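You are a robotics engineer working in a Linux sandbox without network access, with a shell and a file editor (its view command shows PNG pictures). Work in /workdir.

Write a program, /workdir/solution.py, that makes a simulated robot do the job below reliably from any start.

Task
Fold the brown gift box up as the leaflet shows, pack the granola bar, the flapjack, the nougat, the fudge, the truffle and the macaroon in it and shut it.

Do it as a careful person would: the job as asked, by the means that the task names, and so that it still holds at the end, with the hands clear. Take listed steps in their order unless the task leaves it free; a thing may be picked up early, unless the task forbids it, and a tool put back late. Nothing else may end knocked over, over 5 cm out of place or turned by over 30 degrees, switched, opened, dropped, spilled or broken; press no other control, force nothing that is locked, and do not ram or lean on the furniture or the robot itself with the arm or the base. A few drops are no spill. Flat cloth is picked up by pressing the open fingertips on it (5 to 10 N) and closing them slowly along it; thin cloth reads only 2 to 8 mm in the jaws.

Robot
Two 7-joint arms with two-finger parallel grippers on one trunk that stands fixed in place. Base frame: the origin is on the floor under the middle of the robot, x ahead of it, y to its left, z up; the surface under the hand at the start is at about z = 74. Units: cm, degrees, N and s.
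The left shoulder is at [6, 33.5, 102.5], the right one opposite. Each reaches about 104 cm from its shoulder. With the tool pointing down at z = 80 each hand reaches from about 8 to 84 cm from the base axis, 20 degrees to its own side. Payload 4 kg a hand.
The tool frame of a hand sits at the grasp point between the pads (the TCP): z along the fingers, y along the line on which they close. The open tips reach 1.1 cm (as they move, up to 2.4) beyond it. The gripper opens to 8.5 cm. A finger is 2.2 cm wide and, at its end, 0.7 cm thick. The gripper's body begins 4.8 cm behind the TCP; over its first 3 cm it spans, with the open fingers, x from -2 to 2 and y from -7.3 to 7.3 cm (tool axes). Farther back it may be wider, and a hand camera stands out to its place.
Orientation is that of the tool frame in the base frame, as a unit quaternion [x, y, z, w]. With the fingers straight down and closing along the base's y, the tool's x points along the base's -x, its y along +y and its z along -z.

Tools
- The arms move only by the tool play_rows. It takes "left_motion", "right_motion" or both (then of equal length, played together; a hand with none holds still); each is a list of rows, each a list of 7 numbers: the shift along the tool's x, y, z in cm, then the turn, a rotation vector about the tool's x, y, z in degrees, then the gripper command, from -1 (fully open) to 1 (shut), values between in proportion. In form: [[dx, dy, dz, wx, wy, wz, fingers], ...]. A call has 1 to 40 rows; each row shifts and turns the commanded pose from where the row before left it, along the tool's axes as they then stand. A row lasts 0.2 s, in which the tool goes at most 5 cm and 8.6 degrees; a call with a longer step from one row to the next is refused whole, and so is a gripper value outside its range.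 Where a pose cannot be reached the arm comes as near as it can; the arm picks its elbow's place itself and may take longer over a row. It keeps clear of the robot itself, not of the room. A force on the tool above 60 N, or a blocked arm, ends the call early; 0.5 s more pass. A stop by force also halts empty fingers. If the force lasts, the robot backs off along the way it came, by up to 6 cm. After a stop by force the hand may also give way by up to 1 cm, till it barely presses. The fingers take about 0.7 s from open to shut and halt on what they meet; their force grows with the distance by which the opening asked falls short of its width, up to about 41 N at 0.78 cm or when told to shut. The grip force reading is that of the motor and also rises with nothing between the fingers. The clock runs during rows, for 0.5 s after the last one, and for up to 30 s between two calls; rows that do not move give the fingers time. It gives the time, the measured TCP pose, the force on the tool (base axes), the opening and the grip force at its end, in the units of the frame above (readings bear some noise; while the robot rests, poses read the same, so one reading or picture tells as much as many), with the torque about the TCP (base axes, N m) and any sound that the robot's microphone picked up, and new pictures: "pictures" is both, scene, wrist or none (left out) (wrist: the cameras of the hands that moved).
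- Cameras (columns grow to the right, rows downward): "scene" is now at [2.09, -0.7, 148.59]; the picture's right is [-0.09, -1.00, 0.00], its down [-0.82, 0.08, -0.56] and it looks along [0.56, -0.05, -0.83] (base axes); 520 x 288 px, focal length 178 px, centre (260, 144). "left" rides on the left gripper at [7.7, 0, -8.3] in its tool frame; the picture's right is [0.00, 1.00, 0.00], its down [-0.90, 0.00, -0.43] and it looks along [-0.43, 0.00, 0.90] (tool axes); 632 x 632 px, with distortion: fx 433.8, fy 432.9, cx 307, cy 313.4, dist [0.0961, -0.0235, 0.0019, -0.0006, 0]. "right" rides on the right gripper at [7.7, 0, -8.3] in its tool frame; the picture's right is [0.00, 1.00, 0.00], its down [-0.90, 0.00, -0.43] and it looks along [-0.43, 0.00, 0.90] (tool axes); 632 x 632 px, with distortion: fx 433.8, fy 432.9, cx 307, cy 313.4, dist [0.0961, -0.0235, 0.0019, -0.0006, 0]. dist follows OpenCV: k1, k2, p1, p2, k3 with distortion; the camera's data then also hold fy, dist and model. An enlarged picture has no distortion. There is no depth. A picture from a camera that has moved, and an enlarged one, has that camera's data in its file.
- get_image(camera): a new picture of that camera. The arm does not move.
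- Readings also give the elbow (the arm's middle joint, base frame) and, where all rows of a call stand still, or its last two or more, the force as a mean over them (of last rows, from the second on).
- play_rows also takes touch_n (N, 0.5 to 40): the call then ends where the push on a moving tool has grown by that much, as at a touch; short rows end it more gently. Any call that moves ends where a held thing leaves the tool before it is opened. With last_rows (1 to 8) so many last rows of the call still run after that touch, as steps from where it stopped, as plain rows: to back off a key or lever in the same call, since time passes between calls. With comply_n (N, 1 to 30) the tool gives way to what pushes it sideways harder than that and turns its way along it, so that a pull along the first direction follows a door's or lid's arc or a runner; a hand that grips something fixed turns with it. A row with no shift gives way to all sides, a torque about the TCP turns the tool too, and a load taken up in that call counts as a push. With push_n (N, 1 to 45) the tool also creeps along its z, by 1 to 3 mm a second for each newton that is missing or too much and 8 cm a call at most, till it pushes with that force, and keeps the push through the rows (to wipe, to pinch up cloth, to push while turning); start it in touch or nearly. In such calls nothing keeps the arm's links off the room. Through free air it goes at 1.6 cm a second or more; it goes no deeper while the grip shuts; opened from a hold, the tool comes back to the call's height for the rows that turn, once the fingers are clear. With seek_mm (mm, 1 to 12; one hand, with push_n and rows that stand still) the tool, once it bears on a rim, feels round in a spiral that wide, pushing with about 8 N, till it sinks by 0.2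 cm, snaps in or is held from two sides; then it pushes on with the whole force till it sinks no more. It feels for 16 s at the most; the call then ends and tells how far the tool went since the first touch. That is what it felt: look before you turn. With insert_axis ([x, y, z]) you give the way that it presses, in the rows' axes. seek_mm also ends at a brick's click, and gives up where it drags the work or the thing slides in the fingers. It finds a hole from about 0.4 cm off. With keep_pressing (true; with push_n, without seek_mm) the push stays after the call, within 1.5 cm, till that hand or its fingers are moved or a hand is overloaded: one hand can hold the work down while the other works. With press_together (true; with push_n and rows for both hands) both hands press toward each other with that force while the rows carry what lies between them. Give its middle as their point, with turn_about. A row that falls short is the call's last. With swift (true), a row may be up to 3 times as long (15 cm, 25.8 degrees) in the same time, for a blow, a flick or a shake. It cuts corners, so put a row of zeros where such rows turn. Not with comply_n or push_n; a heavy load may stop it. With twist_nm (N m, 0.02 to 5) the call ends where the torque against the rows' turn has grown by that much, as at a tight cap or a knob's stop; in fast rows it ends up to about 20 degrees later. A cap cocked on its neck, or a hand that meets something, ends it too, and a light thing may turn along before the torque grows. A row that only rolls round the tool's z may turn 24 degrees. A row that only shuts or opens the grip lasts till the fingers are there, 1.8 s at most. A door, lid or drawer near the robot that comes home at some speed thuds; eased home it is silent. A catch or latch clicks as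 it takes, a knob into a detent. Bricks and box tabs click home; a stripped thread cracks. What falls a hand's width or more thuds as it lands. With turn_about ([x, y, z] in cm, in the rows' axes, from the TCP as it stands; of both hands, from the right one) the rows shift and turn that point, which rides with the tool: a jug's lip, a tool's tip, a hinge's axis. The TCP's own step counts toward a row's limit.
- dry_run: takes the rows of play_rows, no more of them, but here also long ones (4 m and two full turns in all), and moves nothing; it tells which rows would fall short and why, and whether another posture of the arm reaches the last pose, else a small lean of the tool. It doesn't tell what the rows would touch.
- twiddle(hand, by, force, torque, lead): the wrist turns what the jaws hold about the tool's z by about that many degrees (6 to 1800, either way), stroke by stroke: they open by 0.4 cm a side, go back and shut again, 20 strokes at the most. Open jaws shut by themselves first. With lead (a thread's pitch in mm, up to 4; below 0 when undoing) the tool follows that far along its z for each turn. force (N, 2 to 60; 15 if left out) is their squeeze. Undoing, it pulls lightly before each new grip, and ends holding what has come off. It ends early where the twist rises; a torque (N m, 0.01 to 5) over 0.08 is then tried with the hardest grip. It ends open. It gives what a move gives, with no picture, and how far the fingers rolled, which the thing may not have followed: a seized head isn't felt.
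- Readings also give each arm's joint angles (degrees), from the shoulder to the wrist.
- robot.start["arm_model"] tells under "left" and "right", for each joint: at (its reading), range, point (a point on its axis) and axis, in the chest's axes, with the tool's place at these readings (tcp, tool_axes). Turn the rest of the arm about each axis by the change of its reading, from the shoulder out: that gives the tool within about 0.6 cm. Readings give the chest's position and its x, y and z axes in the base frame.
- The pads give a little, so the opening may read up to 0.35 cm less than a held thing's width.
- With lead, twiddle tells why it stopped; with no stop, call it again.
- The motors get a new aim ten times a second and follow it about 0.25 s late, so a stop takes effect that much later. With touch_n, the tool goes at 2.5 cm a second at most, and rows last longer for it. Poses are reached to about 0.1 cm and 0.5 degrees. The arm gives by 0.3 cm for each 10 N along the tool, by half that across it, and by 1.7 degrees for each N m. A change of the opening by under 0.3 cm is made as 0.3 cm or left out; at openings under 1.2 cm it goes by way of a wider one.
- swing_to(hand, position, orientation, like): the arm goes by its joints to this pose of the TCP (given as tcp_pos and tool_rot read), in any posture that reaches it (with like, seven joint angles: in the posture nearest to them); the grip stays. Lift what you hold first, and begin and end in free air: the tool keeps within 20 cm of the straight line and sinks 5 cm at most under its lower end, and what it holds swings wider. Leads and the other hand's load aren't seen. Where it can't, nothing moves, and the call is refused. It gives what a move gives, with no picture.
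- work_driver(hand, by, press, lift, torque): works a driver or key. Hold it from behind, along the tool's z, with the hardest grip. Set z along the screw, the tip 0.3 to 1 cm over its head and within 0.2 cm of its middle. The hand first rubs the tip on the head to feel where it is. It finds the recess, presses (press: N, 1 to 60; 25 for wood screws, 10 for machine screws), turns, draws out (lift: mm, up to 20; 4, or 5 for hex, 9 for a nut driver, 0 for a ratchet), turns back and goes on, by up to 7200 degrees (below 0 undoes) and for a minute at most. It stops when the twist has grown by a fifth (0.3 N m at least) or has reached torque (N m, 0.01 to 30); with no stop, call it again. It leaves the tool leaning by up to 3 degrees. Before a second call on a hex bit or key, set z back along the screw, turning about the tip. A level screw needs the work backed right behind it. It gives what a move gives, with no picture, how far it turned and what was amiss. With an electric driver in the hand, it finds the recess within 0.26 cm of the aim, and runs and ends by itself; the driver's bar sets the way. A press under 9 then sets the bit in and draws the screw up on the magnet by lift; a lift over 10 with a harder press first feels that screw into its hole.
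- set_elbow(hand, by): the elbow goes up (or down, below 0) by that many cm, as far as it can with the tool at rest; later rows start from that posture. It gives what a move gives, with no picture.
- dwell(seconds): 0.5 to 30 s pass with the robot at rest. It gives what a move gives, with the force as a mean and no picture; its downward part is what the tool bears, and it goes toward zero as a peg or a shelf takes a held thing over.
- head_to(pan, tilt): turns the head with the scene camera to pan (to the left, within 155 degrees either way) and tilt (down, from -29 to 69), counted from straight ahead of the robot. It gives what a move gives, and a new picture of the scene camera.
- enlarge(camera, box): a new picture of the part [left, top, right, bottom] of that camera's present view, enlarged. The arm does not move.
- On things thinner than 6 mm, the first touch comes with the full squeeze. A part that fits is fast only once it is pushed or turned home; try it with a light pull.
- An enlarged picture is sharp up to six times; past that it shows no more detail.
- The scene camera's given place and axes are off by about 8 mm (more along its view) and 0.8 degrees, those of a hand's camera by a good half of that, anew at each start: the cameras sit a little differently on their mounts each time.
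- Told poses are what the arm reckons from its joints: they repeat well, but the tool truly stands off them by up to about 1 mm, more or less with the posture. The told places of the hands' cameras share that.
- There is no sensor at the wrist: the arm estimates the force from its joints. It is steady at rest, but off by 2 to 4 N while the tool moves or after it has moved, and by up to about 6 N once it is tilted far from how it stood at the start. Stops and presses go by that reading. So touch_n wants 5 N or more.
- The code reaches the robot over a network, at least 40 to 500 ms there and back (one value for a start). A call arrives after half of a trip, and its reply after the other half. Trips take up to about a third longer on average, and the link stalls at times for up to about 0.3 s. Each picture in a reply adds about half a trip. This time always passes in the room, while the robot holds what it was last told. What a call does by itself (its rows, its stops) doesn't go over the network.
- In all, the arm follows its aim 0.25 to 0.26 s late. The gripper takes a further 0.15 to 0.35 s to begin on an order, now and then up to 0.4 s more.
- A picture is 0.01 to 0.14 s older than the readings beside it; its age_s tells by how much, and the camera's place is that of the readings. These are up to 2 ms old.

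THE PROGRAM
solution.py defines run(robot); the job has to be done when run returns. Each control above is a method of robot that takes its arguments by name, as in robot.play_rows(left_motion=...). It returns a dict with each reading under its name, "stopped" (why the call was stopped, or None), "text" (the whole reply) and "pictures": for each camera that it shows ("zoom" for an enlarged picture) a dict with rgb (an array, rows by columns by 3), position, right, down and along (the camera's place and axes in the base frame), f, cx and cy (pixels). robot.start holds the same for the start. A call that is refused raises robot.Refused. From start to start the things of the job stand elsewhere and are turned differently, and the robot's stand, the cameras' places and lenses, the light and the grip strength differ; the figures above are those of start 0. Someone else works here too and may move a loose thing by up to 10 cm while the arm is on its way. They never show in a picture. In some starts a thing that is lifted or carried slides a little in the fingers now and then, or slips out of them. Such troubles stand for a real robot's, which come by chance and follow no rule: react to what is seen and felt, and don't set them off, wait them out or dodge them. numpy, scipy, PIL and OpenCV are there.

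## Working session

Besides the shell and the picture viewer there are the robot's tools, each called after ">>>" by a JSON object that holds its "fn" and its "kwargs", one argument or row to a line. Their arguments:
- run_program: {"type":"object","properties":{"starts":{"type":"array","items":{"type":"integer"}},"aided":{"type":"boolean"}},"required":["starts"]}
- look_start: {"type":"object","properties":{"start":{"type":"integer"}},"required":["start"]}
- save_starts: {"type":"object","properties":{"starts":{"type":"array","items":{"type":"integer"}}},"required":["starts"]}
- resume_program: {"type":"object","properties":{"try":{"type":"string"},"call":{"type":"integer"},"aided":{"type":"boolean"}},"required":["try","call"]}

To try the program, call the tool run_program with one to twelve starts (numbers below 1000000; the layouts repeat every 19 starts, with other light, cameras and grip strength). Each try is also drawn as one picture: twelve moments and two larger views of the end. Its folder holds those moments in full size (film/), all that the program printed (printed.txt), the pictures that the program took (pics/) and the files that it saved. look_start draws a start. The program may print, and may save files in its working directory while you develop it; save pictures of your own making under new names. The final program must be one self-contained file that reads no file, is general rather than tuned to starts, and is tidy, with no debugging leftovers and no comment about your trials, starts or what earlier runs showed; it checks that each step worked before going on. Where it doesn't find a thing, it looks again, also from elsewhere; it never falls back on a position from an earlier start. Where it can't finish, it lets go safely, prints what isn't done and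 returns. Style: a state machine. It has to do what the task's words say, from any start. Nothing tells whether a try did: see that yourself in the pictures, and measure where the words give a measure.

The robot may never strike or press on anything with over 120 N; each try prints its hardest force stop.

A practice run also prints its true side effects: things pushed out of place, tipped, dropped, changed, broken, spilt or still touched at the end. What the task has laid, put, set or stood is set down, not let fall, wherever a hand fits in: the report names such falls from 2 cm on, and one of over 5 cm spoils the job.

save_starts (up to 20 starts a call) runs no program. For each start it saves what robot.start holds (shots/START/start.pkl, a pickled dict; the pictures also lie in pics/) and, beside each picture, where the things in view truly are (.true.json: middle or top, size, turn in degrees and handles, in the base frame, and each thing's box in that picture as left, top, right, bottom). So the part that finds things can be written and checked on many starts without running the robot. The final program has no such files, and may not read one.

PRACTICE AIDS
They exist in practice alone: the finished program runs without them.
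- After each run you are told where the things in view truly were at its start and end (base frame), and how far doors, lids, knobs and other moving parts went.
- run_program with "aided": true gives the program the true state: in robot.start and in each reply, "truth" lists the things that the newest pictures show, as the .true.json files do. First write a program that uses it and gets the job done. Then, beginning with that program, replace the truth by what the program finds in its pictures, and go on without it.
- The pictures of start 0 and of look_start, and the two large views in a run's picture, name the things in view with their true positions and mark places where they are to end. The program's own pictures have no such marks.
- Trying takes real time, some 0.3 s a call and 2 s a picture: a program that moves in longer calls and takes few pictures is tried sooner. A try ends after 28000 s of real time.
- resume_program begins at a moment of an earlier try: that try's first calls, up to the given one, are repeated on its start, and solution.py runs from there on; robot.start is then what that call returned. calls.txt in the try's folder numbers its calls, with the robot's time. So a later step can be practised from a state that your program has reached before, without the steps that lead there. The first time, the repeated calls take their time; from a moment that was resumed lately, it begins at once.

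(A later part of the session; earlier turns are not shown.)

```bash
cd /workdir && cat sol/a_geometry.py sol/b_arms.py sol/c_blank.py
```

```text
"""Folds the gift box as its leaflet shows, packs the six sweets and shuts it.

The job is a state machine: every round looks at the table, picks the first state whose work is
not done yet and runs it. Lengths are in cm, angles in degrees, forces in N.
"""
import re
from collections import Counter, namedtuple
from itertools import product

import cv2
import numpy as np
from scipy import ndimage
from scipy.optimize import least_squares
from scipy.spatial import cKDTree
from scipy.spatial.transform import Rotation

X, Y, Z = np.eye(3)
HANDS = ("left", "right")
TABLE_HEIGHT = 74.0


class Setback(Exception):
    """A state cannot go on as planned: the hands withdraw and the table is looked at again."""


# ---------------------------------------------------------------------------------- geometry

def unit(v):
    v = np.asarray(v, float)
    return v / np.linalg.norm(v, axis=-1, keepdims=True)


def cos_sin(degrees):
    return np.cos(np.radians(degrees)), np.sin(np.radians(degrees))


def wrap(degrees):
    return (degrees + 180.0) % 360.0 - 180.0


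def azimuth(v):
    return np.degrees(np.arctan2(v[1], v[0]))


def heading(degrees):
    return np.array([*cos_sin(degrees), 0.0])


def rotation(vector):
    return Rotation.from_rotvec(vector, degrees=True).as_matrix()


def rotation_vector(matrix):
    return Rotation.from_matrix(matrix).as_rotvec(degrees=True)


def sweep(first, last, step):
    """Evenly spaced values from first to last, at most step apart."""
    return np.linspace(first, last, int(np.ceil(abs(last - first) / step)) + 1)


class Frame:
    """A level frame on the table top; side = -1 mirrors its y axis."""

    def __init__(self, x=0.0, y=0.0, yaw=0.0, side=1):
        self.place, self.side = np.array([x, y, yaw], float), side
        self.origin, self.yaw = np.array([x, y, TABLE_HEIGHT]), yaw
        self.axes = np.column_stack([heading(yaw), side * heading(yaw + 90), Z])

    def moved(self, by):
        return Frame(*(self.place + by), self.side)

    def at(self, x, y, turn):
        """The frame that stands at a place given in this one."""
        return Frame(*self.world((x, y, 0))[:2], self.yaw + turn)

    def spot_of(self, other):
        return np.array([*self.local(other.origin)[:2], other.yaw - self.yaw])

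    def world(self, points):
        return self.origin + np.asarray(points, float) @ self.axes.T

    def local(self, points):
        return (np.asarray(points, float) - self.origin) @ self.axes

    def pose(self, tip, gap=0.0, camera=X, along=-Z):
        """The hand with the point between its tips at tip and its camera on the given side."""
        z = unit(self.axes @ along)
        y = unit(np.cross(z, self.axes @ camera))
        return Pose(self.world(tip) - z * tip_length(gap), np.column_stack([np.cross(y, z), y, z]), gap)


TABLE = Frame()


# ---------------------------------------------------------------------------------- the arms

Pose = namedtuple("Pose", "pos rot gap")
FULL_GAP = 8.5
PAD_HALF_WIDTH, PAD_THICKNESS = 1.1, 0.65
SHOULDER = {"left": np.array([6.0, 33.5, 102.5]), "right": np.array([6.0, -33.5, 102.5])}
HAND_LENGTH, WRIST_REACH = 30.95, 71.0


def tip_length(gap):
    """How far the finger tips reach beyond the TCP at an opening."""
    return float(np.interp(gap, [1, 2.5, 4, 5, 6, 7, 8, 8.5], [2.4, 2.35, 2.2, 2.05, 1.87, 1.62, 1.29, 1.1]))


def tip_of(pose):
    return pose.pos + pose.rot[:, 2] * tip_length(pose.gap)


def wrist_of(pose):
    return pose.pos - pose.rot[:, 2] * HAND_LENGTH


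def shifted(pose, by):
    return pose._replace(pos=pose.pos + by)


def height_of(pose):
    return tip_of(pose)[2] - TABLE_HEIGHT


def raised(pose, height):
    """The pose with its tips at least that high over the table."""
    return shifted(pose, Z * max(0.0, height - height_of(pose)))


def leaning(toward, degrees):
    """Direction of the fingers of a hand whose wrist leans that far toward a level direction."""
    c, s = cos_sin(degrees)
    return -c * Z - s * unit(toward)


def hand_balls(pose):
    """Balls (x, y, z, radius) that together hold the fingers, the gripper and its camera."""
    half = pose.gap / 2
    finger = [(half + 0.6, 0.9, 1.0), (half + 0.8, 2.8, 1.2), (half + 1.6, 5.6, 1.7), (4 + 0.3 * half, 8.6, 2.2)]
    balls = np.array([(0, side * y, -back, radius) for y, back, radius in finger for side in (-1, 1)]
                     + [(-1, 0, -13, 4.5), (8.3, 0, -12.6, 3.2), (1, 0, -19, 6), (0, 0, -26, 5), (0, 0, -33, 5.5)])
    return np.c_[tip_of(pose) + balls[:, :3] @ pose.rot.T, balls[:, 3]]


def lean_and_roll(hand, pose):
    """Splits an orientation into a lean and the camera's bearing, counted away from the shoulder."""
    z = pose.rot[:, 2]
    axis = np.cross(-Z, z)
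    lean = axis / max(np.linalg.norm(axis), 1e-9) * np.degrees(np.arccos(np.clip(-z[2], -1, 1)))
    outward = azimuth(pose.pos - SHOULDER[hand])
    return lean, outward + wrap(azimuth(rotation(-lean) @ pose.rot[:, 0]) - outward)


def glide(hand, start, end):
    """Poses from start to end that roll the way the wrist's range allows."""
    (lean0, roll0), (lean1, roll1) = lean_and_roll(hand, start), lean_and_roll(hand, end)
    poses = []
    for t in np.linspace(0, 1, 2 + int(abs(roll1 - roll0) // 60))[1:]:
        camera = heading(roll0 + t * (roll1 - roll0))
        upright = np.column_stack([camera, np.cross(-Z, camera), -Z])
        rot = rotation(lean0 + t * (lean1 - lean0)) @ upright
        poses.append(Pose(start.pos + t * (end.pos - start.pos), rot, end.gap))
    return poses


def in_steps(start, path, step):
    """The path cut into steps that fit into one row each."""
    poses = []
    for end in path:
        spin = rotation_vector(start.rot.T @ end.rot)
        count = int(max(1, np.ceil(np.linalg.norm(end.pos - start.pos) / step), np.ceil(np.linalg.norm(spin) / 8.4)))
        for t in np.arange(1, count + 1) / count:
            poses.append(Pose(start.pos + t * (end.pos - start.pos), start.rot @ rotation(spin * t), end.gap))
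        start = end
    return poses


class Arms:
    """Plays paths of poses on the robot and keeps the commanded poses and the last readings."""

    # Out of the head camera's way, with the elbows turned in, away from anything beside the robot.
    HOME = {"left": TABLE.pose((45, 38, 24)), "right": TABLE.pose((45, -31, 24))}
    POSTURE = {"left": [15, 14, 29, 99, -8, 68, 14], "right": [50, 20, 62, 100, -18, 71, 16]}

    def __init__(self, robot):
        self.robot, self.reading = robot, robot.start
        self.aim = {hand: self.measured(hand) for hand in HANDS}
        self.clicks = 0

    def measured(self, hand):
        rot = Rotation.from_quat(self.reading[hand + "_tool_rot"]).as_matrix()
        gap = float(np.clip(self.reading[hand + "_opening"], 0, FULL_GAP))
        return Pose(np.array(self.reading[hand + "_tcp_pos"], float), rot, gap)

    def lag(self, hand):
        """How far the hand is held back from its aim."""
        return self.measured(hand).pos - self.aim[hand].pos

    def holds(self, hand):
        """Whether something keeps the fingers from the opening asked."""
        return self.measured(hand).gap > self.aim[hand].gap and self.reading[hand + "_finger_force"] > 1

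    def balls(self, hand):
        """Balls that hold the hand and its forearm."""
        pose = self.measured(hand)
        forearm = np.linspace(wrist_of(pose), self.reading[hand + "_elbow"], 9)
        return np.vstack([hand_balls(pose), np.c_[forearm, np.full(9, 5.0)]])

    def play(self, paths, step=4.5, rest=0, carrying=False, **stops):
        """Moves the hands together along their paths and rests for some rows at the end."""
        poses = {hand: in_steps(self.aim[hand], path, step) + path[-1:] * rest for hand, path in paths.items()}
        count = min(40, max(map(len, poses.values())))
        motions = {hand + "_motion": [self._row(hand, path[min(i, len(path) - 1)]) for i in range(count)]
                   for hand, path in poses.items()}
        self._note(self.robot.play_rows(**motions, **stops))

        stop = self.reading["stopped"] or ""
        slack = [hand for hand in HANDS if f"({hand} hand)" in stop or self._fell_short(hand)]
        for hand in slack:
            poses.setdefault(hand, [self.aim[hand]])
            self.aim[hand] = self.measured(hand)._replace(gap=self.aim[hand].gap)
        if "left the tool" in stop:
            if carrying and not all(map(self.holds, paths)):
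                raise Setback("it slipped out of the fingers")
            # Card that springs off a finger ends a call too; the path simply goes on.
            row = re.search(r"row (\d+)", stop)
            count = max(1, int(row[1])) if row else count
        elif "as much as was asked" in stop:
            return
        elif stop or slack:
            raise Setback(stop or f"the {slack[0]} hand cannot get there")

        ahead = {hand: path[count:] or path[-1:] for hand, path in poses.items() if path[count:] or hand in slack}
        if ahead:
            self.play(ahead, 4.9, carrying=carrying, **stops)

    def move(self, hand, path, **options):
        self.play({hand: path}, **options)

    def feel_down(self, hand, goal, **options):
        """Lowers the hand onto a pose, or till it touches something. Gives how far it stayed above."""
        self.move(hand, [raised(goal, height_of(self.aim[hand])), goal], step=0.45, touch_n=8, **options)
        return self.measured(hand).pos[2] - goal.pos[2]

    def set_gap(self, hand, gap):
        self.move(hand, [self.aim[hand]._replace(gap=min(gap, FULL_GAP))], rest=2)

    def route(self, hand, goal, height):
        """A path up to a height of the tips, over to above the goal and down onto it."""
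        up = raised(self.aim[hand], height)
        return [up, *glide(hand, up, raised(goal, height)), goal]

    def go_home(self, heights):
        away = [hand for hand in heights if self.aim[hand] is not self.HOME[hand]]
        if away:
            self.play({hand: self.route(hand, self.HOME[hand], heights[hand]) for hand in away})
        for hand in away:
            drift = np.subtract(self.reading[hand + "_joint angles"], self.POSTURE[hand])
            if np.abs(drift).max() > 12 or np.linalg.norm(self.lag(hand)) > 0.2:
                self.swing_home(hand)
            self.aim[hand] = self.HOME[hand]

    def swing_home(self, hand):
        home = self.HOME[hand]
        self._note(self.robot.swing_to(hand=hand, position=home.pos.tolist(), like=self.POSTURE[hand],
                                       orientation=Rotation.from_matrix(home.rot).as_quat().tolist()))
        if self.reading["stopped"]:
            self.aim[hand] = self.measured(hand)
            raise Setback(self.reading["stopped"])
        self.aim[hand] = home._replace(gap=self.aim[hand].gap)

    def wait(self, seconds):
        self._note(self.robot.dwell(seconds=seconds))

    def _row(self, hand, new):
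        old, self.aim[hand] = self.aim[hand], new
        grip = np.clip(1 - 2 * new.gap / FULL_GAP, -1, 1)
        return [float(v) for v in (*(old.rot.T @ (new.pos - old.pos)), *rotation_vector(old.rot.T @ new.rot), grip)]

    def _note(self, reading):
        self.reading = reading
        self.clicks += sum(line.count("click") for line in reading["text"].splitlines() if line.startswith("heard"))

    def _fell_short(self, hand):
        """Whether the robot has given up the aim, rather than being held back from it by a load."""
        twist = np.linalg.norm(rotation_vector(self.aim[hand].rot.T @ self.measured(hand).rot))
        load = np.linalg.norm(self.reading[hand + "_wrist_force"])
        return (hand + " hand out of reach" in self.reading["text"]
                or np.linalg.norm(self.lag(hand)) > 0.5 + 0.09 * load or twist > 1.5 + 0.2 * load)


# ---------------------------------------------------------------------------------- the box
# Box frame: the origin lies under the middle of the base, x points away from the robot and y
# toward the lid. A panel turns up about a line through its hinge point, square to "out".

Panel = namedtuple("Panel", "parent hinge out corners")
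Slab = namedtuple("Slab", "rot shift")
CARD = 0.3
WALL = 4.85
ENDS = {"far": 1, "near": -1}


def cut_blank():
    def panel(parent, hinge, out, corners):
        return Panel(parent, np.array([*hinge, CARD / 2]), out, np.array([(*c, CARD / 2) for c in corners]))

    def strip(parent, y0, half0, y1, half1):
        return panel(parent, (0, y0), np.sign(y1 - y0) * Y, [(half0, y0), (half1, y1), (-half1, y1), (-half0, y0)])

    panels = {
        "base": strip(None, 8.15, 8.65, -8.15, 8.65),
        "front wall": strip("base", -8.15, 8.8, -12.95, 8.8),
        "wall top": strip("front wall", -12.95, 8.4, -13.65, 8.4),
        "inner wall": strip("wall top", -13.65, 8.35, -18.35, 8.1),
        "back wall": strip(None, 8.15, 8.65, 12.95, 8.65),
        "lid": strip("back wall", 12.95, 8.2, 28.26, 8.2),
        "flap": strip("lid", 28.26, 7.7, 32.25, 6.6),
    }
    side = [(8.65, -7.83), (13.5, -7.83), (13.5, 7.83), (8.65, 7.83)]
    wing = [(8.2, 13.4), (9.65, 13.85), (10.7, 14.8), (12.2, 17.8), (12.2, 26.0), (8.2, 27.6)]
    for end, sx in ENDS.items():
        panels[end + " side"] = panel("base", (8.65 * sx, 0), sx * X, np.multiply(side, (sx, 1)))
        panels[end + " wing"] = panel("lid", (8.2 * sx, 21.9), sx * X, np.multiply(wing, (sx, 1)))
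        for row, sy, tip in (("front", -1, 13.85), ("back", 1, 13.33)):
            ear = [(8.95, 7.83), (13.33, 7.83), (13.33, tip - 1.9), (12.33, tip), (8.95, tip)]
            panels[f"{end} {row} ear"] = panel(end + " side", (11.1 * sx, 7.83 * sy), sy * Y, np.multiply(ear, (sx, sy)))
    return panels


PANELS = cut_blank()


def rim_of(panel):
    """Points round a panel, the outward direction at each, and whether the card is cut there."""
    points, outward = [], []
    for a, b in zip(panel.corners, np.roll(panel.corners, -1, axis=0)):
        out = unit(np.cross(b - a, Z))
        count = round(np.linalg.norm(b - a) / 0.6)
        points += [a + (b - a) * (i + 0.5) / count for i in range(count)]
        outward += [out * np.sign(out @ (a - panel.corners.mean(axis=0)))] * count
    outlines = [np.float32(other.corners[:, :2]) for other in PANELS.values()]
    cut = [all(cv2.pointPolygonTest(outline, (p + 0.05 * out)[:2], False) < 0 for outline in outlines)
           for p, out in zip(points, outward)]
    return np.array(points), np.array(outward), np.array(cut)


RIMS = {name: rim_of(panel) for name, panel in PANELS.items()}


def fold_up(angles):
    """How each panel has moved from the flat blank at these hinge angles."""
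    slabs = {}
    for name, panel in PANELS.items():
        parent = slabs.get(panel.parent, Slab(np.eye(3), np.zeros(3)))
        rot = parent.rot @ rotation(np.array([panel.out[1], -panel.out[0], 0]) * angles[name])
        slabs[name] = Slab(rot, parent.shift + (parent.rot - rot) @ panel.hinge)
    return slabs


def carried(slab, points):
    return points @ slab.rot.T + slab.shift


def solids_of(slabs):
    """The corners of every panel, with the card's thickness."""
    return [carried(slab, np.vstack([PANELS[name].corners + Z * z for z in (-CARD / 2, CARD / 2)]))
            for name, slab in slabs.items()]
```

```bash
cd /workdir && cat sol/h_folding.py
```

```text
# ---------------------------------------------------------------------------------- folding

ROLLED = {"front wall": 89.5, "wall top": 82.0, "inner wall": 97.0}


class Worker:
    """Takes the hands to and from their work, over whatever stands of the box."""

    def __init__(self, arms, scene):
        self.arms, self.scene = arms, scene

    def clear_height(self, hand, goal):
        """A height of the tips at which the hand passes over the box on its way."""
        way = np.linspace(tip_of(self.arms.aim[hand]), tip_of(goal), 20)[:, :2]
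        points = self.scene.box_points()
        near = cKDTree(way).query(self.scene.box.world(points)[:, :2])[0] < 8
        return max([WALL, *points[near, 2]]) + 2.5

    def go(self, hand, goal):
        self.arms.move(hand, self.arms.route(hand, goal, self.clear_height(hand, goal)))

    def withdraw(self):
        self.arms.go_home({hand: self.clear_height(hand, Arms.HOME[hand]) for hand in HANDS})


class Folder(Worker):
    """The moves that fold and shut the box. One hand works from its front, the other from the lid's side."""

    def __init__(self, arms, scene):
        super().__init__(arms, scene)
        self.front, self.back = ("right", "left")[::scene.box.side]
        self.slips = 0

    def pose(self, *args, **kwargs):
        return self.scene.box.pose(*args, **kwargs)

    def lag(self, hand):
        return self.arms.lag(hand) @ self.scene.box.axes

    def own_side(self, hand):
        return Y if hand == self.back else -Y

    def approach(self, hand, goal):
        """Goes to just above a pose, makes sure of the box, and lowers the hand onto the pose."""
        height = self.clear_height(hand, goal())
        self.go(hand, raised(goal(), height))
        self.scene.confirm()
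        self.arms.move(hand, [goal()], step=3)

    def hold(self, hand, x, y, lean, depth, over=0.0):
        """Presses the card onto the table with shut fingers; the arm's give sets the force."""
        along = leaning(self.own_side(hand), lean)
        self.approach(hand, lambda: self.pose((x, y, over + 1.6), along=along))
        self.arms.move(hand, [self.pose((x, y, 1.6), along=along)], step=1.5)
        self.arms.move(hand, [self.pose((x, y, CARD + PAD_THICKNESS * cos_sin(lean)[1] - depth), along=along)], step=0.5)
        if self.lag(hand)[2] < depth / 2:
            raise Setback("the holding hand found nothing to press on")

    def slide(self, goal):
        """Drags the box one stroke toward a place. The card follows the fingers only in part, and
        turns only while it slides, so the fingers describe loops where the way is short."""
        box = self.scene.box
        hand = "left" if box.origin[1] + 5 * box.side > 0 else "right"
        spot, gap = (Y, 4.5) if self.scene.angles["far side"] else (5 * Y, 7)
        spin = np.clip(1.5 * (goal.yaw - box.yaw), -36, 36)
        shift = 1.25 * (goal.world(spot) - box.world(spot))
        shift *= min(1, 1.7 * gap / max(np.linalg.norm(shift), 1e-6))
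        loops = max(0, round((abs(spin) / 2.5 - np.linalg.norm(shift)) / 8))
        self.approach(hand, lambda: self.pose(spot + 1.5 * Z, gap))
        start = self.pose(spot - 0.15 * Z, gap)
        self.arms.move(hand, [start], step=0.4, rest=1)
        self.arms.move(hand, [Pose(start.pos + t * shift + 1.8 * box.side * (Y - heading(90 + 360 * loops * t)),
                                   rotation(Z * t * spin) @ start.rot, gap) for t in np.linspace(0, 1, 14 + 8 * loops)], rest=1)

    def straddle(self, first, second, out, camera):
        """The open hand with the narrow sides of its two finger tips at two points, from outside."""
        across = unit(second - first)
        along = unit(across * across[2] - Z)
        normal = np.cross(across, along)
        normal *= np.sign(normal @ out)
        return self.pose((first + second) / 2 + PAD_HALF_WIDTH * normal, 4.0, normal * np.sign(normal @ camera), along)

    def pry(self, hand, edge, out, camera, press, lift, ahead):
        """Gets a finger under an edge that lies on the table: one finger pushes against the edge and
        lifts it by friction while the other slips in. Gives the place of the edge's foot as felt."""
        def at(out1, up1, out2, up2):
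            return self.straddle(edge + out1 * out + up1 * Z + 2.65 * ahead, edge + out2 * out + up2 * Z - 2.65 * ahead,
                                 out, camera)

        self.approach(hand, lambda: at(0.8, 1.2, 1.4, 1.2))
        self.arms.move(hand, [at(0.8, -0.2, 1.4, -0.2), at(-0.45, -0.2, 0.15, -0.2)], step=0.4, rest=1)
        lag = self.lag(hand)
        if lag[2] > 0.6:
            raise Setback("the fingers did not get down to the table")
        edge = edge + (lag @ out - 0.38) * out + (lag[2] - 0.2) * Z
        press += (0, -0.1, 0.12)[self.slips % 3]
        inward = -press - 0.07
        self.arms.move(hand, [at(-press, -0.1, 0.6 - press, -0.1), at(inward, lift, inward + 0.6, 0.15),
                              at(inward, lift, inward, 0.15), at(inward + 0.52, lift, inward - 0.08, 0.15),
                              at(inward + 0.52, 0.15, inward - 0.08, 0.15)], step=0.2, rest=1)
        if self.lag(hand) @ out < 0.2:
            self.slips += 1
            raise Setback("the edge slipped off the fingers")
        return edge

    def bend(self, hand, name, hinge, length, camera, degrees, seconds):
        """Turns a panel up about its hinge and over, and holds it there so that the crease sets."""
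        out = PANELS[name].out
        ahead, bite = np.cross(out, Z), 0.225 * length

        def at(radius, height):
            point = hinge + radius * out + height * Z
            return self.straddle(point + 2.65 * ahead, point - 2.65 * ahead, out, camera)

        def arc(angle):
            c, s = cos_sin(angle)
            if angle < 55:
                return at(length * c - np.interp(angle, [25, 50], [0.7, 0.3]), length * s - 0.7)
            if angle < 90:
                return at(length * c + CARD / 2 * s, CARD / 2 + length * s - bite)
            return at((length - bite) * c + CARD / 2 * s, CARD / 2 * (1 - c) + (length - bite) * s)

        if self.scene.angles[name] < 14:
            hinge = self.pry(hand, hinge + length * out, out, camera, 0.55, 0.8, ahead) - length * out
        else:
            self.approach(hand, lambda: at(length + 0.8, 0.4))
        self.arms.move(hand, [arc(angle) for angle in (16, 20, 25, 30, 36, 43, 50, *sweep(60, degrees, 8.5))])
        self.arms.wait(seconds)
        self.scene.angles[name] = 0.6 * (degrees - 10)
        self.arms.move(hand, [arc(angle) for angle in sweep(degrees, 60, 17)] + [at(2.6, length + 1)])

    def fold_side(self, end, extra):
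        self.hold(self.back, 0, 0.5, 45, 1.4)
        self.bend(self.front, end + " side", np.array([8.65 * ENDS[end], -4, 0]), WALL, X, 160 + extra, 7)
        self.scene.angles.update({f"{end} {row} ear": -17.0 for row in ("front", "back")})

    def fold_ears(self, row, ends):
        hand, holder = (self.front, self.back) if row == "front" else (self.back, self.front)
        own = self.own_side(hand)

        def behind(side, angle):
            c, s = cos_sin(angle)
            along, back = own * c - side * X * s, side * X * c + own * s
            stand_off = CARD / 2 + PAD_HALF_WIDTH * abs(back[0]) + PAD_THICKNESS * abs(back[1])
            return self.pose(8.8 * side * X + 7.83 * own + 3.7 * along + stand_off * back + 1.8 * Z)

        self.hold(holder, 0, -0.5 * own[1], 45, 1.4)
        for end in ends:
            self.approach(hand, lambda: behind(ENDS[end], -45))
            self.arms.move(hand, [behind(ENDS[end], angle) for angle in sweep(-35, 152, 12)])
            self.arms.wait(5)
            self.scene.angles[f"{end} {row} ear"] = 88.0
            self.arms.move(hand, [behind(ENDS[end], angle) for angle in sweep(152, 58, 24)])

    def lift_front(self):
        """Breaks in the front wall's crease, so that the wall stays clear of the table."""
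        length = 10.15
        self.hold(self.back, 0, 3.5, 45, 1.7)
        edge = self.pry(self.front, -(8.15 + length) * Y, -Y, Y, 0.5, 1.1, -X)

        def arc(angle, off):
            c, s = cos_sin(angle)
            point = edge + (length * (1 - c) - off) * Y + (length * s - 0.9) * Z
            return self.straddle(point - 2.65 * X, point + 2.65 * X, -Y, Y)

        self.arms.move(self.front, [arc(a, -np.interp(a, [25, 50], [0.5, 0.3])) for a in sweep(8, 56, 3.2)], rest=5)
        self.scene.angles["front wall"] = 22.0
        self.arms.move(self.front, [arc(48, 0), arc(40, 0), arc(30, 0.3), arc(20, 1), arc(20, 2.5)], step=1.5)

    def at_front(self, *points, lean=0.0):
        """Poses of the shut hand at distances before the box's middle and at heights."""
        return [self.pose((0, -y, z), along=leaning(Y, lean)) for y, z in points]

    def roll_front(self):
        """Stands the front wall up, rolls it over the ears, and pushes the inner wall home and down."""
        arms, front, back, path = self.arms, self.front, self.back, self.at_front
        self.hold(back, 0, 5, 45, 1.7)
        if self.scene.angles["inner wall"] > 25:
            return self.claw_front()
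        self.approach(front, lambda: self.pose((0, -21.5, 1.5)))
        arms.move(front, path(*[(9.55 + 10.15 * c, 10.15 * s - 1.6) for c, s in map(cos_sin, sweep(20, 90, 7))]), step=1.5)
        self.scene.angles.update({"front wall": 52.0, "wall top": 35.0, "inner wall": 55.0})
        # Levered over the ears by its free edge, the inner wall bends enough for its tabs to clear the base.
        arms.move(front, path((7.5, 8.3), (6.3, 7.5), (5, 6.9), (3.6, 6.3), (2.8, 5.5), (2.9, 4.1)), step=0.6, rest=8)
        for ease in (0, 0.25, 0.5):
            arms.move(front, path((3.3 + ease, 4.9 + ease), (3.9 + ease, 4.8 + ease), (4, 3.8), (4.2, 2.9)), step=0.25)
            if self.lag(front)[2] < 0.6:
                break
        else:
            raise Setback("the inner wall stays on the ears")
        arms.move(front, path((4.7, 2.2), (5.5, 2), (6.6, 2), lean=8), step=0.2)
        holding = arms.aim[back]
        arms.play({front: path((7.7, 2), lean=8), back: [shifted(holding, self.scene.box.axes @ Y * 0.8)]}, step=0.15, rest=4)
        arms.move(front, path((7.6, 1.6), (7.6, -0.2), lean=4), step=0.15, rest=8)
        if arms.clicks:
            self.scene.angles.update(ROLLED)
        arms.play({front: path((5.4, 1.3), (4.2, 2.2), (4.2, 8), lean=4), back: [holding]}, step=0.5)

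    def claw_front(self):
        """Closes a wall that has sprung back half rolled: one finger stands it up, the other curls it in."""
        def jaws(outer, inner):
            outer, inner = (np.array([0, -y, z]) for y, z in (outer, inner))
            return self.pose((outer + inner) / 2, np.linalg.norm(inner - outer), X, np.cross(inner - outer, X))

        arms, front = self.arms, self.front
        self.approach(front, lambda: jaws((13.5, 3.8), (7.2, 9.2)))
        arms.move(front, [jaws((8.5, 3.8), (2.6, 8.6))], step=0.5)
        curl = ((3.8, 3.9, 7.4), (3.6, 3.8, 6.2), (3.3, 3.8, 5), (3, 4.1, 4), (2.7, 4.7, 3.1), (2.4, 5.5, 2.4))
        arms.move(front, [jaws((8.5, height), inner) for height, *inner in curl], step=0.25, rest=4)
        arms.move(front, [jaws((8.4, 2.2), (y, 2.2)) for y in sweep(5.5, 7.1, 0.35)] + [jaws((7.9, 2.2), (7.7, 2.2))], rest=8)
        arms.move(front, [jaws((7.9, 0.6), (7.7, 0.6))], step=0.15, rest=6)
        if arms.clicks:
            self.scene.angles.update(ROLLED)
        arms.move(front, [jaws((9.7, 1.5), (6, 1.5))], rest=4)

    def latch_front(self):
        """Presses on the front wall's top till its tabs click into their slots."""
        self.scene.angles.update(ROLLED)
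        self.approach(self.front, lambda: self.pose((0, -7.3, 6)))
        self.arms.move(self.front, self.at_front((7.3, 4.1)), step=0.25)
        self.arms.wait(4)

    def lift_back_wall(self, end):
        """Breaks in the back wall's crease by lifting a wing's edge close to it, which spares the lid's."""
        out, radius = ENDS[end] * X, 10.5
        self.hold(self.front, -2 * ENDS[end], 1.5, 0, 2.0)
        edge = self.pry(self.back, 12.2 * out + 21.6 * Y, out, X, 0.42, 1.6, Y)

        def arc(angle, off):
            c, s = cos_sin(angle)
            point = edge + (off - 0.57 - 0.006 * min(angle, 25)) * out + radius * (c - 1) * Y + (radius * s - 0.75) * Z
            return self.straddle(point + 2.65 * Y + 0.7 * out, point - 2.65 * Y, out, X)

        self.arms.move(self.back, [arc(angle, 0) for angle in sweep(7, 47, 4)], rest=10)
        self.scene.angles["back wall"] = 10.0
        self.arms.move(self.back, [arc(37, 0), arc(27, 0), arc(15, 0), arc(15, 2)])

    def on_lid(self, wall, lid, distance, lean=0.0, gap=0.0):
        """The hand with a finger on the lid's outside, at a distance from the lid's hinge."""
        (wall_c, wall_s), (c, s), (lean_c, lean_s) = cos_sin(wall), cos_sin(wall + lid), cos_sin(lean)
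        stand_off = gap / 2 + np.interp(wall + lid + lean, [90, 135], [1.25, PAD_THICKNESS])
        y = 8.15 + 4.8 * wall_c + distance * c + CARD / 2 * s + stand_off * lean_c
        z = CARD / 2 * (1 - c) + 4.8 * wall_s + distance * s - stand_off * lean_s
        return self.pose((0, y, z), gap, X, leaning(Y, lean))

    def raise_back_wall(self, seconds):
        """Stands the back wall upright by the lid's far end and holds it there."""
        length = 20.26 if self.scene.angles["flap"] > 45 else 24.1

        def arc(angle, off):
            c, s = cos_sin(angle)
            return self.pose((0, 8.15 + PAD_HALF_WIDTH + length * c + off, max(0.3, length * s - 2)), camera=Y)

        self.hold(self.front, 0, -3.5, 0, 1.3)
        self.approach(self.back, lambda: arc(0, 3.3))
        self.arms.move(self.back, [arc(0, -0.3)], step=0.5)
        self.arms.move(self.back, [arc(angle, -np.interp(angle, [20, 45], [0.3, 0])) for angle in sweep(6, 90, 3.4)])
        self.arms.wait(seconds)
        self.scene.angles["back wall"] = 38.0
        self.arms.move(self.back, [arc(angle, (90 - angle) / 25) for angle in sweep(85, 25, 6)] + [arc(25, 6)])

    def lay_lid_back(self):
        """Lays the lid on the table again, where its wings and flap can be creased."""
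        self.hold(self.front, 0, -3.5, 0, 1.3)
        c, s = cos_sin(self.scene.angles["back wall"])
        self.approach(self.back, lambda: self.pose((0, 8.15 + 18 * c, 18 * s + 3)))
        self.arms.move(self.back, [self.pose((0, 8.15 + 18 * c, 0.2))], step=0.8)
        self.arms.wait(8)
        self.scene.angles["back wall"] = 9.0

    def hold_lid(self):
        over = 10.25 * np.tan(np.radians(self.scene.angles["back wall"]))
        self.hold(self.front, 0, 18.4, 45, 1.6, over)
        self.scene.angles.update({"back wall": 0.5, "base": 1.0})

    def fold_wing(self, end, extra):
        self.hold_lid()
        self.bend(self.back, end + " wing", np.array([8.2 * ENDS[end], 21.9, 0]), 4.0, X, 162 + extra, 6)

    def fold_flap(self, extra):
        self.hold_lid()
        self.bend(self.back, "flap", 28.26 * Y, 4.0, Y, 118 + extra, 6)

    def shut(self):
        """One open hand pushes the lid over; the other backs the box, then tucks the flap in."""
        def fence(y, z, lean=10):
            c, s = cos_sin(lean)
            return self.pose((0, y - 5.5 * c, z - 5.5 * s), FULL_GAP, X, leaning(-Y, lean))

        def span(lid, distance, lean, wall=90):
            return self.on_lid(wall, lid, distance, lean, 8.0)

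        arms, front, back = self.arms, self.front, self.back
        start = max(self.scene.angles["back wall"] - 20, 5)
        self.approach(back, lambda: span(0, 16.5, 0, start))
        self.approach(front, lambda: fence(-9, 2.2))
        arms.move(front, [fence(-8.3, 2.2)])
        arms.move(back, [span(0, 13.5, 0, wall) for wall in sweep(start, 90, 7)])
        arms.move(back, [span(20, 12, 12), span(35, 10.5, 22), span(48, 9, 27), span(57, 8.1, 27)], step=0.6)
        arms.wait(3)
        arms.move(front, [fence(-11.5, 3), fence(-11.5, 7.2)], step=1)
        arms.move(back, [span(64, 8.1, 27), span(71.5, 8.1, 27)], step=0.5, rest=1)
        arms.move(front, [fence(-8.3, 7.1), fence(-7.4, 6.5), fence(-6.4, 6.3)], step=0.5, rest=1)
        arms.play({back: [span(81, 8, 27)], front: [fence(-6.9, 5.6)]}, step=0.3, rest=1)
        arms.move(front, [fence(-14, 7, 0)])
        self.scene.angles.update({"back wall": 88.0, "lid": 90.0, "flap": 85.0})
        arms.move(back, [span(86, 8, 22), span(90.5, 8, 18)], step=0.3)
        arms.wait(8)
        arms.move(back, [span(75, 7.5, 15)], step=0.5)
```

```bash
cd /workdir && cat sol/k_job.py sol/i_packing.py
```

```text
# ---------------------------------------------------------------------------------- the job

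State = namedtuple("State", "name done work hinges room", defaults=((), ()))

# Where fingers come down beside the card, in the box frame: x from, x to, y from, y to.
BESIDE_SIDE = {"far": (13.5, 17.6, -8, 0), "near": (-17.6, -13.5, -8, 0)}
BESIDE_WING = {"far": (12.2, 16.3, 17.8, 25.8), "near": (-16.3, -12.2, 17.8, 25.8)}
BEFORE_FRONT, BEHIND_LID = (-4.5, 4.5, -26, -8), (-4.5, 4.5, 28, 38)


class Job:
    TRIES = 5

    def __init__(self, robot):
        self.robot = robot
        self.arms = Arms(robot)
        self.scene = Scene(robot, self.arms)
        self.folder = self.packer = None
        self.tries, self.finished = Counter(), Counter()

    def begin(self):
        for hand in HANDS:
            start = self.arms.aim[hand]
            inside = np.clip(start.pos[1], -25, 45)
            self.arms.move(hand, [shifted(start, Y * (inside - start.pos[1]))._replace(gap=0.0)])
            self.arms.swing_home(hand)
        self.scene.find_box()
        self.equip()
        self.scene.survey()

    def equip(self):
        self.folder, self.packer = Folder(self.arms, self.scene), Packer(self.arms, self.scene)

    def states(self):
        """The states in the leaflet's order."""
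        folder, scene = self.folder, self.scene

        def stands(least, *names):
            return lambda: all(scene.angles[name] >= least for name in names)

        def crease(name, enough, least, work, room):
            def done():
                return scene.angles[name] >= (enough if self.finished[name] < 3 else least)
            return State(name, done, lambda: work(self.finished[name]), [name], [room])

        def ears(row):
            names = {end: f"{end} {row} ear" for end in ("near", "far")}
            return State(row + " ears", stands(70, *names.values()),
                         lambda: folder.fold_ears(row, [end for end in names if scene.angles[names[end]] < 70]),
                         list(names.values()))

        return [
            State("cameras", lambda: self.finished["cameras"], self.calibrate),
            *[crease(end + " side", 83, 79, lambda done, end=end: folder.fold_side(end, 3 * done), BESIDE_SIDE[end])
              for end in ENDS],
            ears("back"),
            ears("front"),
            State("front crease", stands(12, "front wall"), folder.lift_front, ["front wall"], [BEFORE_FRONT]),
            State("front wall", stands(80, "front wall"), folder.roll_front, ["front wall", "inner wall", "front wall"],
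                  [BEFORE_FRONT]),
            State("tabs", lambda: self.arms.clicks >= 2, folder.latch_front),
            State("back crease", stands(4, "back wall"), lambda: folder.lift_back_wall("far"), ["back wall"],
                  [BESIDE_WING["far"]]),
            State("back wall", stands(22, "back wall"), lambda: folder.raise_back_wall(0.5), ["back wall"], [BEHIND_LID]),
            State("lid laid back", lambda: scene.angles["back wall"] < 20, folder.lay_lid_back, ["back wall"]),
            *[crease(end + " wing", 88, 84, lambda done, end=end: folder.fold_wing(end, 3 * done), BESIDE_WING[end])
              for end in ENDS],
            crease("flap", 61, 55, lambda done: folder.fold_flap(7 * done), BEHIND_LID),
            State("lid up", stands(28, "back wall"), lambda: folder.raise_back_wall(5), ["back wall"], [BEHIND_LID]),
            *[State(name, lambda name=name: name in scene.packed, lambda name=name: self.packer.pack(name))
              for name in SWEETS],
            State("contents", lambda: self.finished["contents"], self.packer.count_contents),
            State("lid shut", lambda: scene.angles["back wall"] + scene.angles["lid"] > 173, folder.shut,
                  ["back wall", "lid"], [BEFORE_FRONT]),
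        ]

    def calibrate(self):
        """Learns how the three cameras sit, from views of the flat blank with the hands turned all ways."""
        scene, folder = self.scene, self.folder
        views = [scene.zoom(scene.box.world(scene.box_points()), 2)]
        for hand, y in ((folder.front, -9), (folder.back, 23)):
            for camera in (Y, X, -Y):
                folder.go(hand, folder.pose((3 * camera[0], y, 13), FULL_GAP, camera))
                self.arms.wait(0.5)
                views.append(scene.hand_view(hand))
            folder.withdraw()
        box, worst = calibrate(views, scene.box, scene.angles)
        if worst > 0.25:
            for camera in scene.cameras.values():
                camera.mount = np.zeros(6)
            raise Setback("the cameras' views of the blank do not agree")
        scene.box = box

    def awkwardness(self, box, rooms, later=()):
        """What speaks against a place of the box for work that needs room now, and other room later."""
        scene = self.scene
        x, y, yaw = box.place
        cost = 0.02 * abs(y + 6 * box.side) + 0.03 * (x - scene.near_edge) + 0.05 * abs(yaw) + max(0, abs(yaw) - 8)
        cost += max(0, scene.right_edge + (33 if box.side > 0 else 50) - y)
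        for hand, spot in ((self.folder.front, (16, -4, 3)), (self.folder.front, (4, 3, 12)), (self.folder.back, (10, 3, 9))):
            cost += max(0, np.linalg.norm(wrist_of(box.pose(spot)) - SHOULDER[hand]) - WRIST_REACH + 2)
        things = box.local(np.vstack([scene.leaflet[::14], *scene.clutter]))[::3, :2]
        points = scene.box_points()
        outline = np.column_stack([points.min(axis=0), points.max(axis=0)])[:2].ravel()
        for weight, areas in ((0.5, [outline]), (4, rooms), (0.7, later)):
            for x0, x1, y0, y1 in areas:
                inside = np.minimum(things - (x0, y0), (x1, y1) - things).min(axis=1)
                overhang = scene.near_edge - 1.8 - box.world([(x0, y0, 0), (x0, y1, 0)])[:, 0].min()
                cost += weight * (max([0, *(inside + 0.5)]) + max(0, overhang))
        return cost

    def better_place(self, rooms, later):
        """A place to which the box should be slid before the work goes on, or None."""
        box = self.scene.box
        now = self.awkwardness(box, rooms)
        if now < 1.5:
            return None
        places = [Frame(self.scene.near_edge + x, y, 0, box.side) for x in sweep(14, 20, 0.5) for y in sweep(-20, 24, 2)]
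        best = min(places, key=lambda place: 0.03 * np.linalg.norm(place.origin - box.origin)
                   + sum(self.awkwardness(place.moved((by, 0, 0)), rooms, later) for by in (-0.5, 0.5)))
        return best if now > self.awkwardness(best, rooms) + 0.8 else None

    def attempt(self, state):
        """Runs a state's work once, then withdraws and looks at what came of it."""
        self.tries[state.name] += 1
        try:
            state.work()
            self.finished[state.name] += 1
        except Setback as setback:
            print(f"{state.name}: {setback}")
        self.folder.withdraw()
        if self.scene.angles["base"]:
            self.scene.angles.update({"base": 0.0, "back wall": 5.0})
        self.scene.survey(state.hinges)

    def run(self):
        self.begin()
        states, passed = self.states(), set()
        while True:
            pending = [state for state in states if state.name not in passed or state.name in self.scene.unpacked()]
            if not pending:
                break
            state = pending[0]
            if state.done():
                passed.add(state.name)
                continue
            if self.tries[state.name] >= self.TRIES:
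                break
            later = {room for other in pending for room in other.room}
            making_room = "room for " + state.name
            place = not self.scene.packed and self.tries[making_room] < self.TRIES and self.better_place(state.room, later)
            self.attempt(State(making_room, None, lambda: self.folder.slide(place)) if place else state)
        print("Not done: " + ", ".join(state.name for state in pending) if pending else "The box is folded, packed and shut.")


def run(robot):
    Job(robot).run()
# ---------------------------------------------------------------------------------- packing

class Grip(namedtuple("Grip", "hand width camera lean spare")):
    """A way to hold a sweet, with the camera's side in the sweet's frame and the jaws' spare opening."""

    def pose(self, place, floor=0.0):
        along = leaning(self.camera, self.lean)
        tip = Z * (floor + 1.1 + 0.012 * abs(self.lean)) + 0.65 * along
        return place.pose(tip, self.width - 0.3, self.camera, along)

    def opened(self, place, floor=0.0):
        return self.pose(place, floor)._replace(gap=min(self.width + self.spare, FULL_GAP))


def grips_for(sweet):
    turns = range(0, 360, 30 if sweet.cupped else 90)
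    return [Grip(hand, sweet.size[turn % 180 == 0] - 0.1 * sweet.cupped, heading(turn), lean, spare)
            for hand, turn, lean, spare in product(HANDS, turns, (0, -10, 10, -20, 20, -32, 32), (2.4, 1.3))]


class Packer(Worker):
    """The moves that take the sweets into the box, in a grip too light to dent them."""

    MOST_STRAIN = 3.5
    # Spots in the box frame that the head camera sees badly or not at all.
    BLIND_SPOTS = ((0, 0), (17, 18), (17, -4), (4, 36), (4, -22))

    def obstacles(self, name):
        """Points on everything that the hand and this sweet have to keep clear of."""
        scene = self.scene
        wall = TABLE.world([(x, scene.right_edge, z) for x in range(30, 90, 3) for z in range(1, 40, 3)])
        points = np.vstack([scene.box.world(scene.box_points()), scene.leaflet + Z, wall, *scene.bodies(name)])
        return points[points[:, 2] > TABLE_HEIGHT + CARD]

    @staticmethod
    def strain(hand, pose, tree):
        """What speaks against a pose: the reach, the wrist's roll, the other arm, and things in the way."""
        reach = np.linalg.norm(wrist_of(pose) - SHOULDER[hand])
        roll = abs(lean_and_roll(hand, pose)[1] - azimuth(pose.pos - SHOULDER[hand]))
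        crossing = -pose.pos[1] * np.sign(SHOULDER[hand][1])
        balls = hand_balls(pose)
        clearance = np.min(tree.query(balls[:, :3])[0] - balls[:, 3])
        return (0.01 * reach + 2 * max(0, reach - WRIST_REACH + 1) + 0.003 * roll + 0.08 * max(0, roll - 110)
                + 0.2 * max(0, crossing - 12) + 0.3 * max(0, 1 - clearance) + 5 * max(0, -clearance))

    def choose(self, name, spots, floor):
        """The easiest grip for taking a sweet to one of the spots in the box frame, and that spot; or None."""
        tree = cKDTree(self.obstacles(name))
        plans = [(self.MOST_STRAIN, None)]
        for grip in grips_for(SWEETS[name]):
            cost = 0.02 * abs(grip.lean) + 0.3 * (2.4 - grip.spare)
            cost += self.strain(grip.hand, grip.opened(self.scene.sweets[name]), tree)
            for spot in spots if cost < self.MOST_STRAIN - 0.5 else ():
                release = grip._replace(spare=0.8).opened(self.scene.box.at(*spot), floor)
                plans.append((cost + self.strain(grip.hand, release, tree), (grip, spot)))
        best = min(plans, key=lambda plan: plan[0]); best[0] > 1.8 and trace(f"   plan {best[0]:.1f}", best[1] and (*best[1][0], best[1][1]))
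        return min(plans, key=lambda plan: plan[0])[1]

    def free_spots(self, name, spots, margin):
        """Those of the spots in the box frame at which the sweet would touch nothing."""
        points = self.obstacles(name)
        tree, body = cKDTree(points[points[:, 2] < TABLE_HEIGHT + WALL, :2]), body_of(SWEETS[name])
        return [spot for spot in spots if tree.query(self.scene.box.at(*spot).world(body)[:, :2])[0].min() > margin]

    def plan_packing(self, name):
        """A grip, and the free spot nearest to the sweet's slot at which it can be set down; or None."""
        sweet = SWEETS[name]
        shifts = sorted(product(sweep(-10, 10, 0.5), sweep(-10, 10, 0.5), [0]), key=np.linalg.norm)
        spots = self.free_spots(name, [spot for spot in np.add(sweet.slot, shifts) if np.abs(spot[:2]).max() < 5.5], 0.45)
        for spot in spots[:3] + spots[3::6]:
            plan = self.choose(name, [spot + (0, 0, turn) for turn in like_turns(sweet)], CARD)
            if plan:
                return plan
        return None

    def look_down(self, point):
        """The view of the nearer hand from above a point of the table."""
        hand = next((hand for hand in HANDS if self.arms.aim[hand] is not Arms.HOME[hand]), HANDS[int(point[1] < -5)])
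        pose = TABLE.pose((min(point[0] - 4.5, 66), point[1], 16), FULL_GAP)
        self.go(hand, raised(pose, self.clear_height(hand, pose)))
        return self.scene.hand_view(hand)

    def search(self, name):
        """Looks for a sweet with the head, then with the hands' cameras."""
        scene = self.scene
        points = scene.find_sweets(scene.unpacked()) + [scene.box.world((x, y, 0)) for x, y in self.BLIND_SPOTS]
        while name not in scene.sweets:
            if not points:
                raise Setback("it is nowhere to be seen")
            point = np.clip(points.pop(0), (30, scene.right_edge + 16, 0), (90, 60, TABLE_HEIGHT))
            scene.find_stray(self.look_down(point), name, point)
            self.withdraw()

    def pack(self, name):
        scene = self.scene
        self.search(name)
        plan = self.plan_packing(name)
        if not plan:
            return self.make_way(name)
        self.transfer(name, *plan, CARD)
        scene.packed[name] = plan[1]
        scene.check_packed(self.look_down(scene.box.origin))

    def make_way(self, name):
        """Moves a sweet that cannot be packed as it lies, or else a neighbour of it, to a handy place."""
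        places = self.scene.sweets
        handy = sorted(product(range(3, 28, 4), range(-26, 12, 4), [90]), key=lambda spot: np.hypot(*spot[:2]))
        for other in sorted(places, key=lambda other: np.linalg.norm(places[other].origin - places[name].origin)):
            spots = self.free_spots(other, [spot for spot in handy if np.abs(spot[:2]).max() > 12], 4)[:4]
            plan = self.choose(other, [np.add(spot, (0, 0, turn)) for spot in spots for turn in range(0, 360, 90)], 0)
            if plan:
                return self.transfer(other, *plan, 0)
        raise Setback("there is no room for the fingers")

    def count_contents(self):
        """Takes those sweets off the list that do not show in the box but do on the table."""
        scene = self.scene
        missing = scene.check_packed(self.look_down(scene.box.origin))
        self.withdraw()
        scene.find_sweets(missing)
        for name in scene.sweets:
            del scene.packed[name]
        if scene.sweets:
            raise Setback("a sweet is no longer in the box")

    def transfer(self, name, grip, spot, floor):
        """Takes a sweet to a spot in the box frame, or else back to where it lay."""
        arms, hand = self.arms, grip.hand
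        self.pick_up(name, grip)
        origin = arms.aim[hand]

        def goal():
            return grip.pose(self.scene.box.at(*spot), floor)._replace(gap=origin.gap)

        try:
            self.carry(name, hand, goal())
            self.scene.confirm()
            if arms.feel_down(hand, goal(), carrying=True) > 1.4:
                raise Setback("something is in the way")
            if not arms.holds(hand):
                raise Setback("it slipped out of the fingers")
        except Setback:
            if arms.holds(hand):
                arms.move(hand, arms.route(hand, raised(origin, 6), self.clear_height(hand, origin)), step=2)
                arms.feel_down(hand, origin)
            raise
        finally:
            arms.set_gap(hand, grip.width + 0.8)
            arms.move(hand, [raised(arms.aim[hand], 3), raised(arms.aim[hand], 12)], step=1.5)

    def pick_up(self, name, grip):
        arms, scene, hand, sweet = self.arms, self.scene, grip.hand, SWEETS[name]
        planned = scene.sweets[name]
        self.go(hand, raised(grip.opened(planned), 3.4))
        arms.wait(0.5)
        view = scene.hand_view(hand)
        place, score = fit_sweet(view, sweet, scene.things_in(view), planned, 2)
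        turn = min((wrap(place.yaw + by - planned.yaw) for by in like_turns(sweet)), key=abs)
        score < 0.8 and trace(f"   hover {score:.2f}", wrap(place.place - planned.place))
        if score < 0.4 or abs(turn) > 15 or np.linalg.norm(place.origin - planned.origin) > 1.2:
            raise Setback("it has been moved")
        grasp = grip.opened(Frame(*place.origin[:2], planned.yaw + turn))
        if arms.feel_down(hand, grasp) > 0.6:
            raise Setback("a finger came down on something")
        for squeeze in (0.3, 0.62):
            arms.set_gap(hand, grip.width - squeeze)
            if arms.holds(hand):
                return
        arms.set_gap(hand, grasp.gap)
        raise Setback("the fingers closed on nothing")

    def carry(self, name, hand, end):
        """Takes the sweet past the lid to above a pose, never higher than it and the hand need to be."""
        box, start = self.scene.box, self.arms.aim[hand]
        x, y, z = box.local(start.pos)
        gate = end._replace(pos=box.world((min(x, 15), np.clip(y, -14, 2), z)))
        poses = [start, *in_steps(start, [*glide(hand, start, gate), end], 1.5)]
        points = self.obstacles(name)
        radius = np.hypot(*SWEETS[name].size[:2]) / 2 + 1
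        lifts = []
        for pose in poses:
            balls = np.vstack([hand_balls(pose), (*tip_of(pose) + Z * (radius - 0.8), radius)])
            below = np.linalg.norm(points[:, None, :2] - balls[:, :2], axis=2) < balls[:, 3]
            lifts.append(max(1.2, np.max(below * (points[:, None, 2] + balls[:, 3] - balls[:, 2] + 0.8))))
        path = [shifted(pose, Z * lift) for pose, lift in zip(poses, ndimage.maximum_filter1d(lifts, 3))]
        self.arms.move(hand, path, step=2, carrying=True)
```

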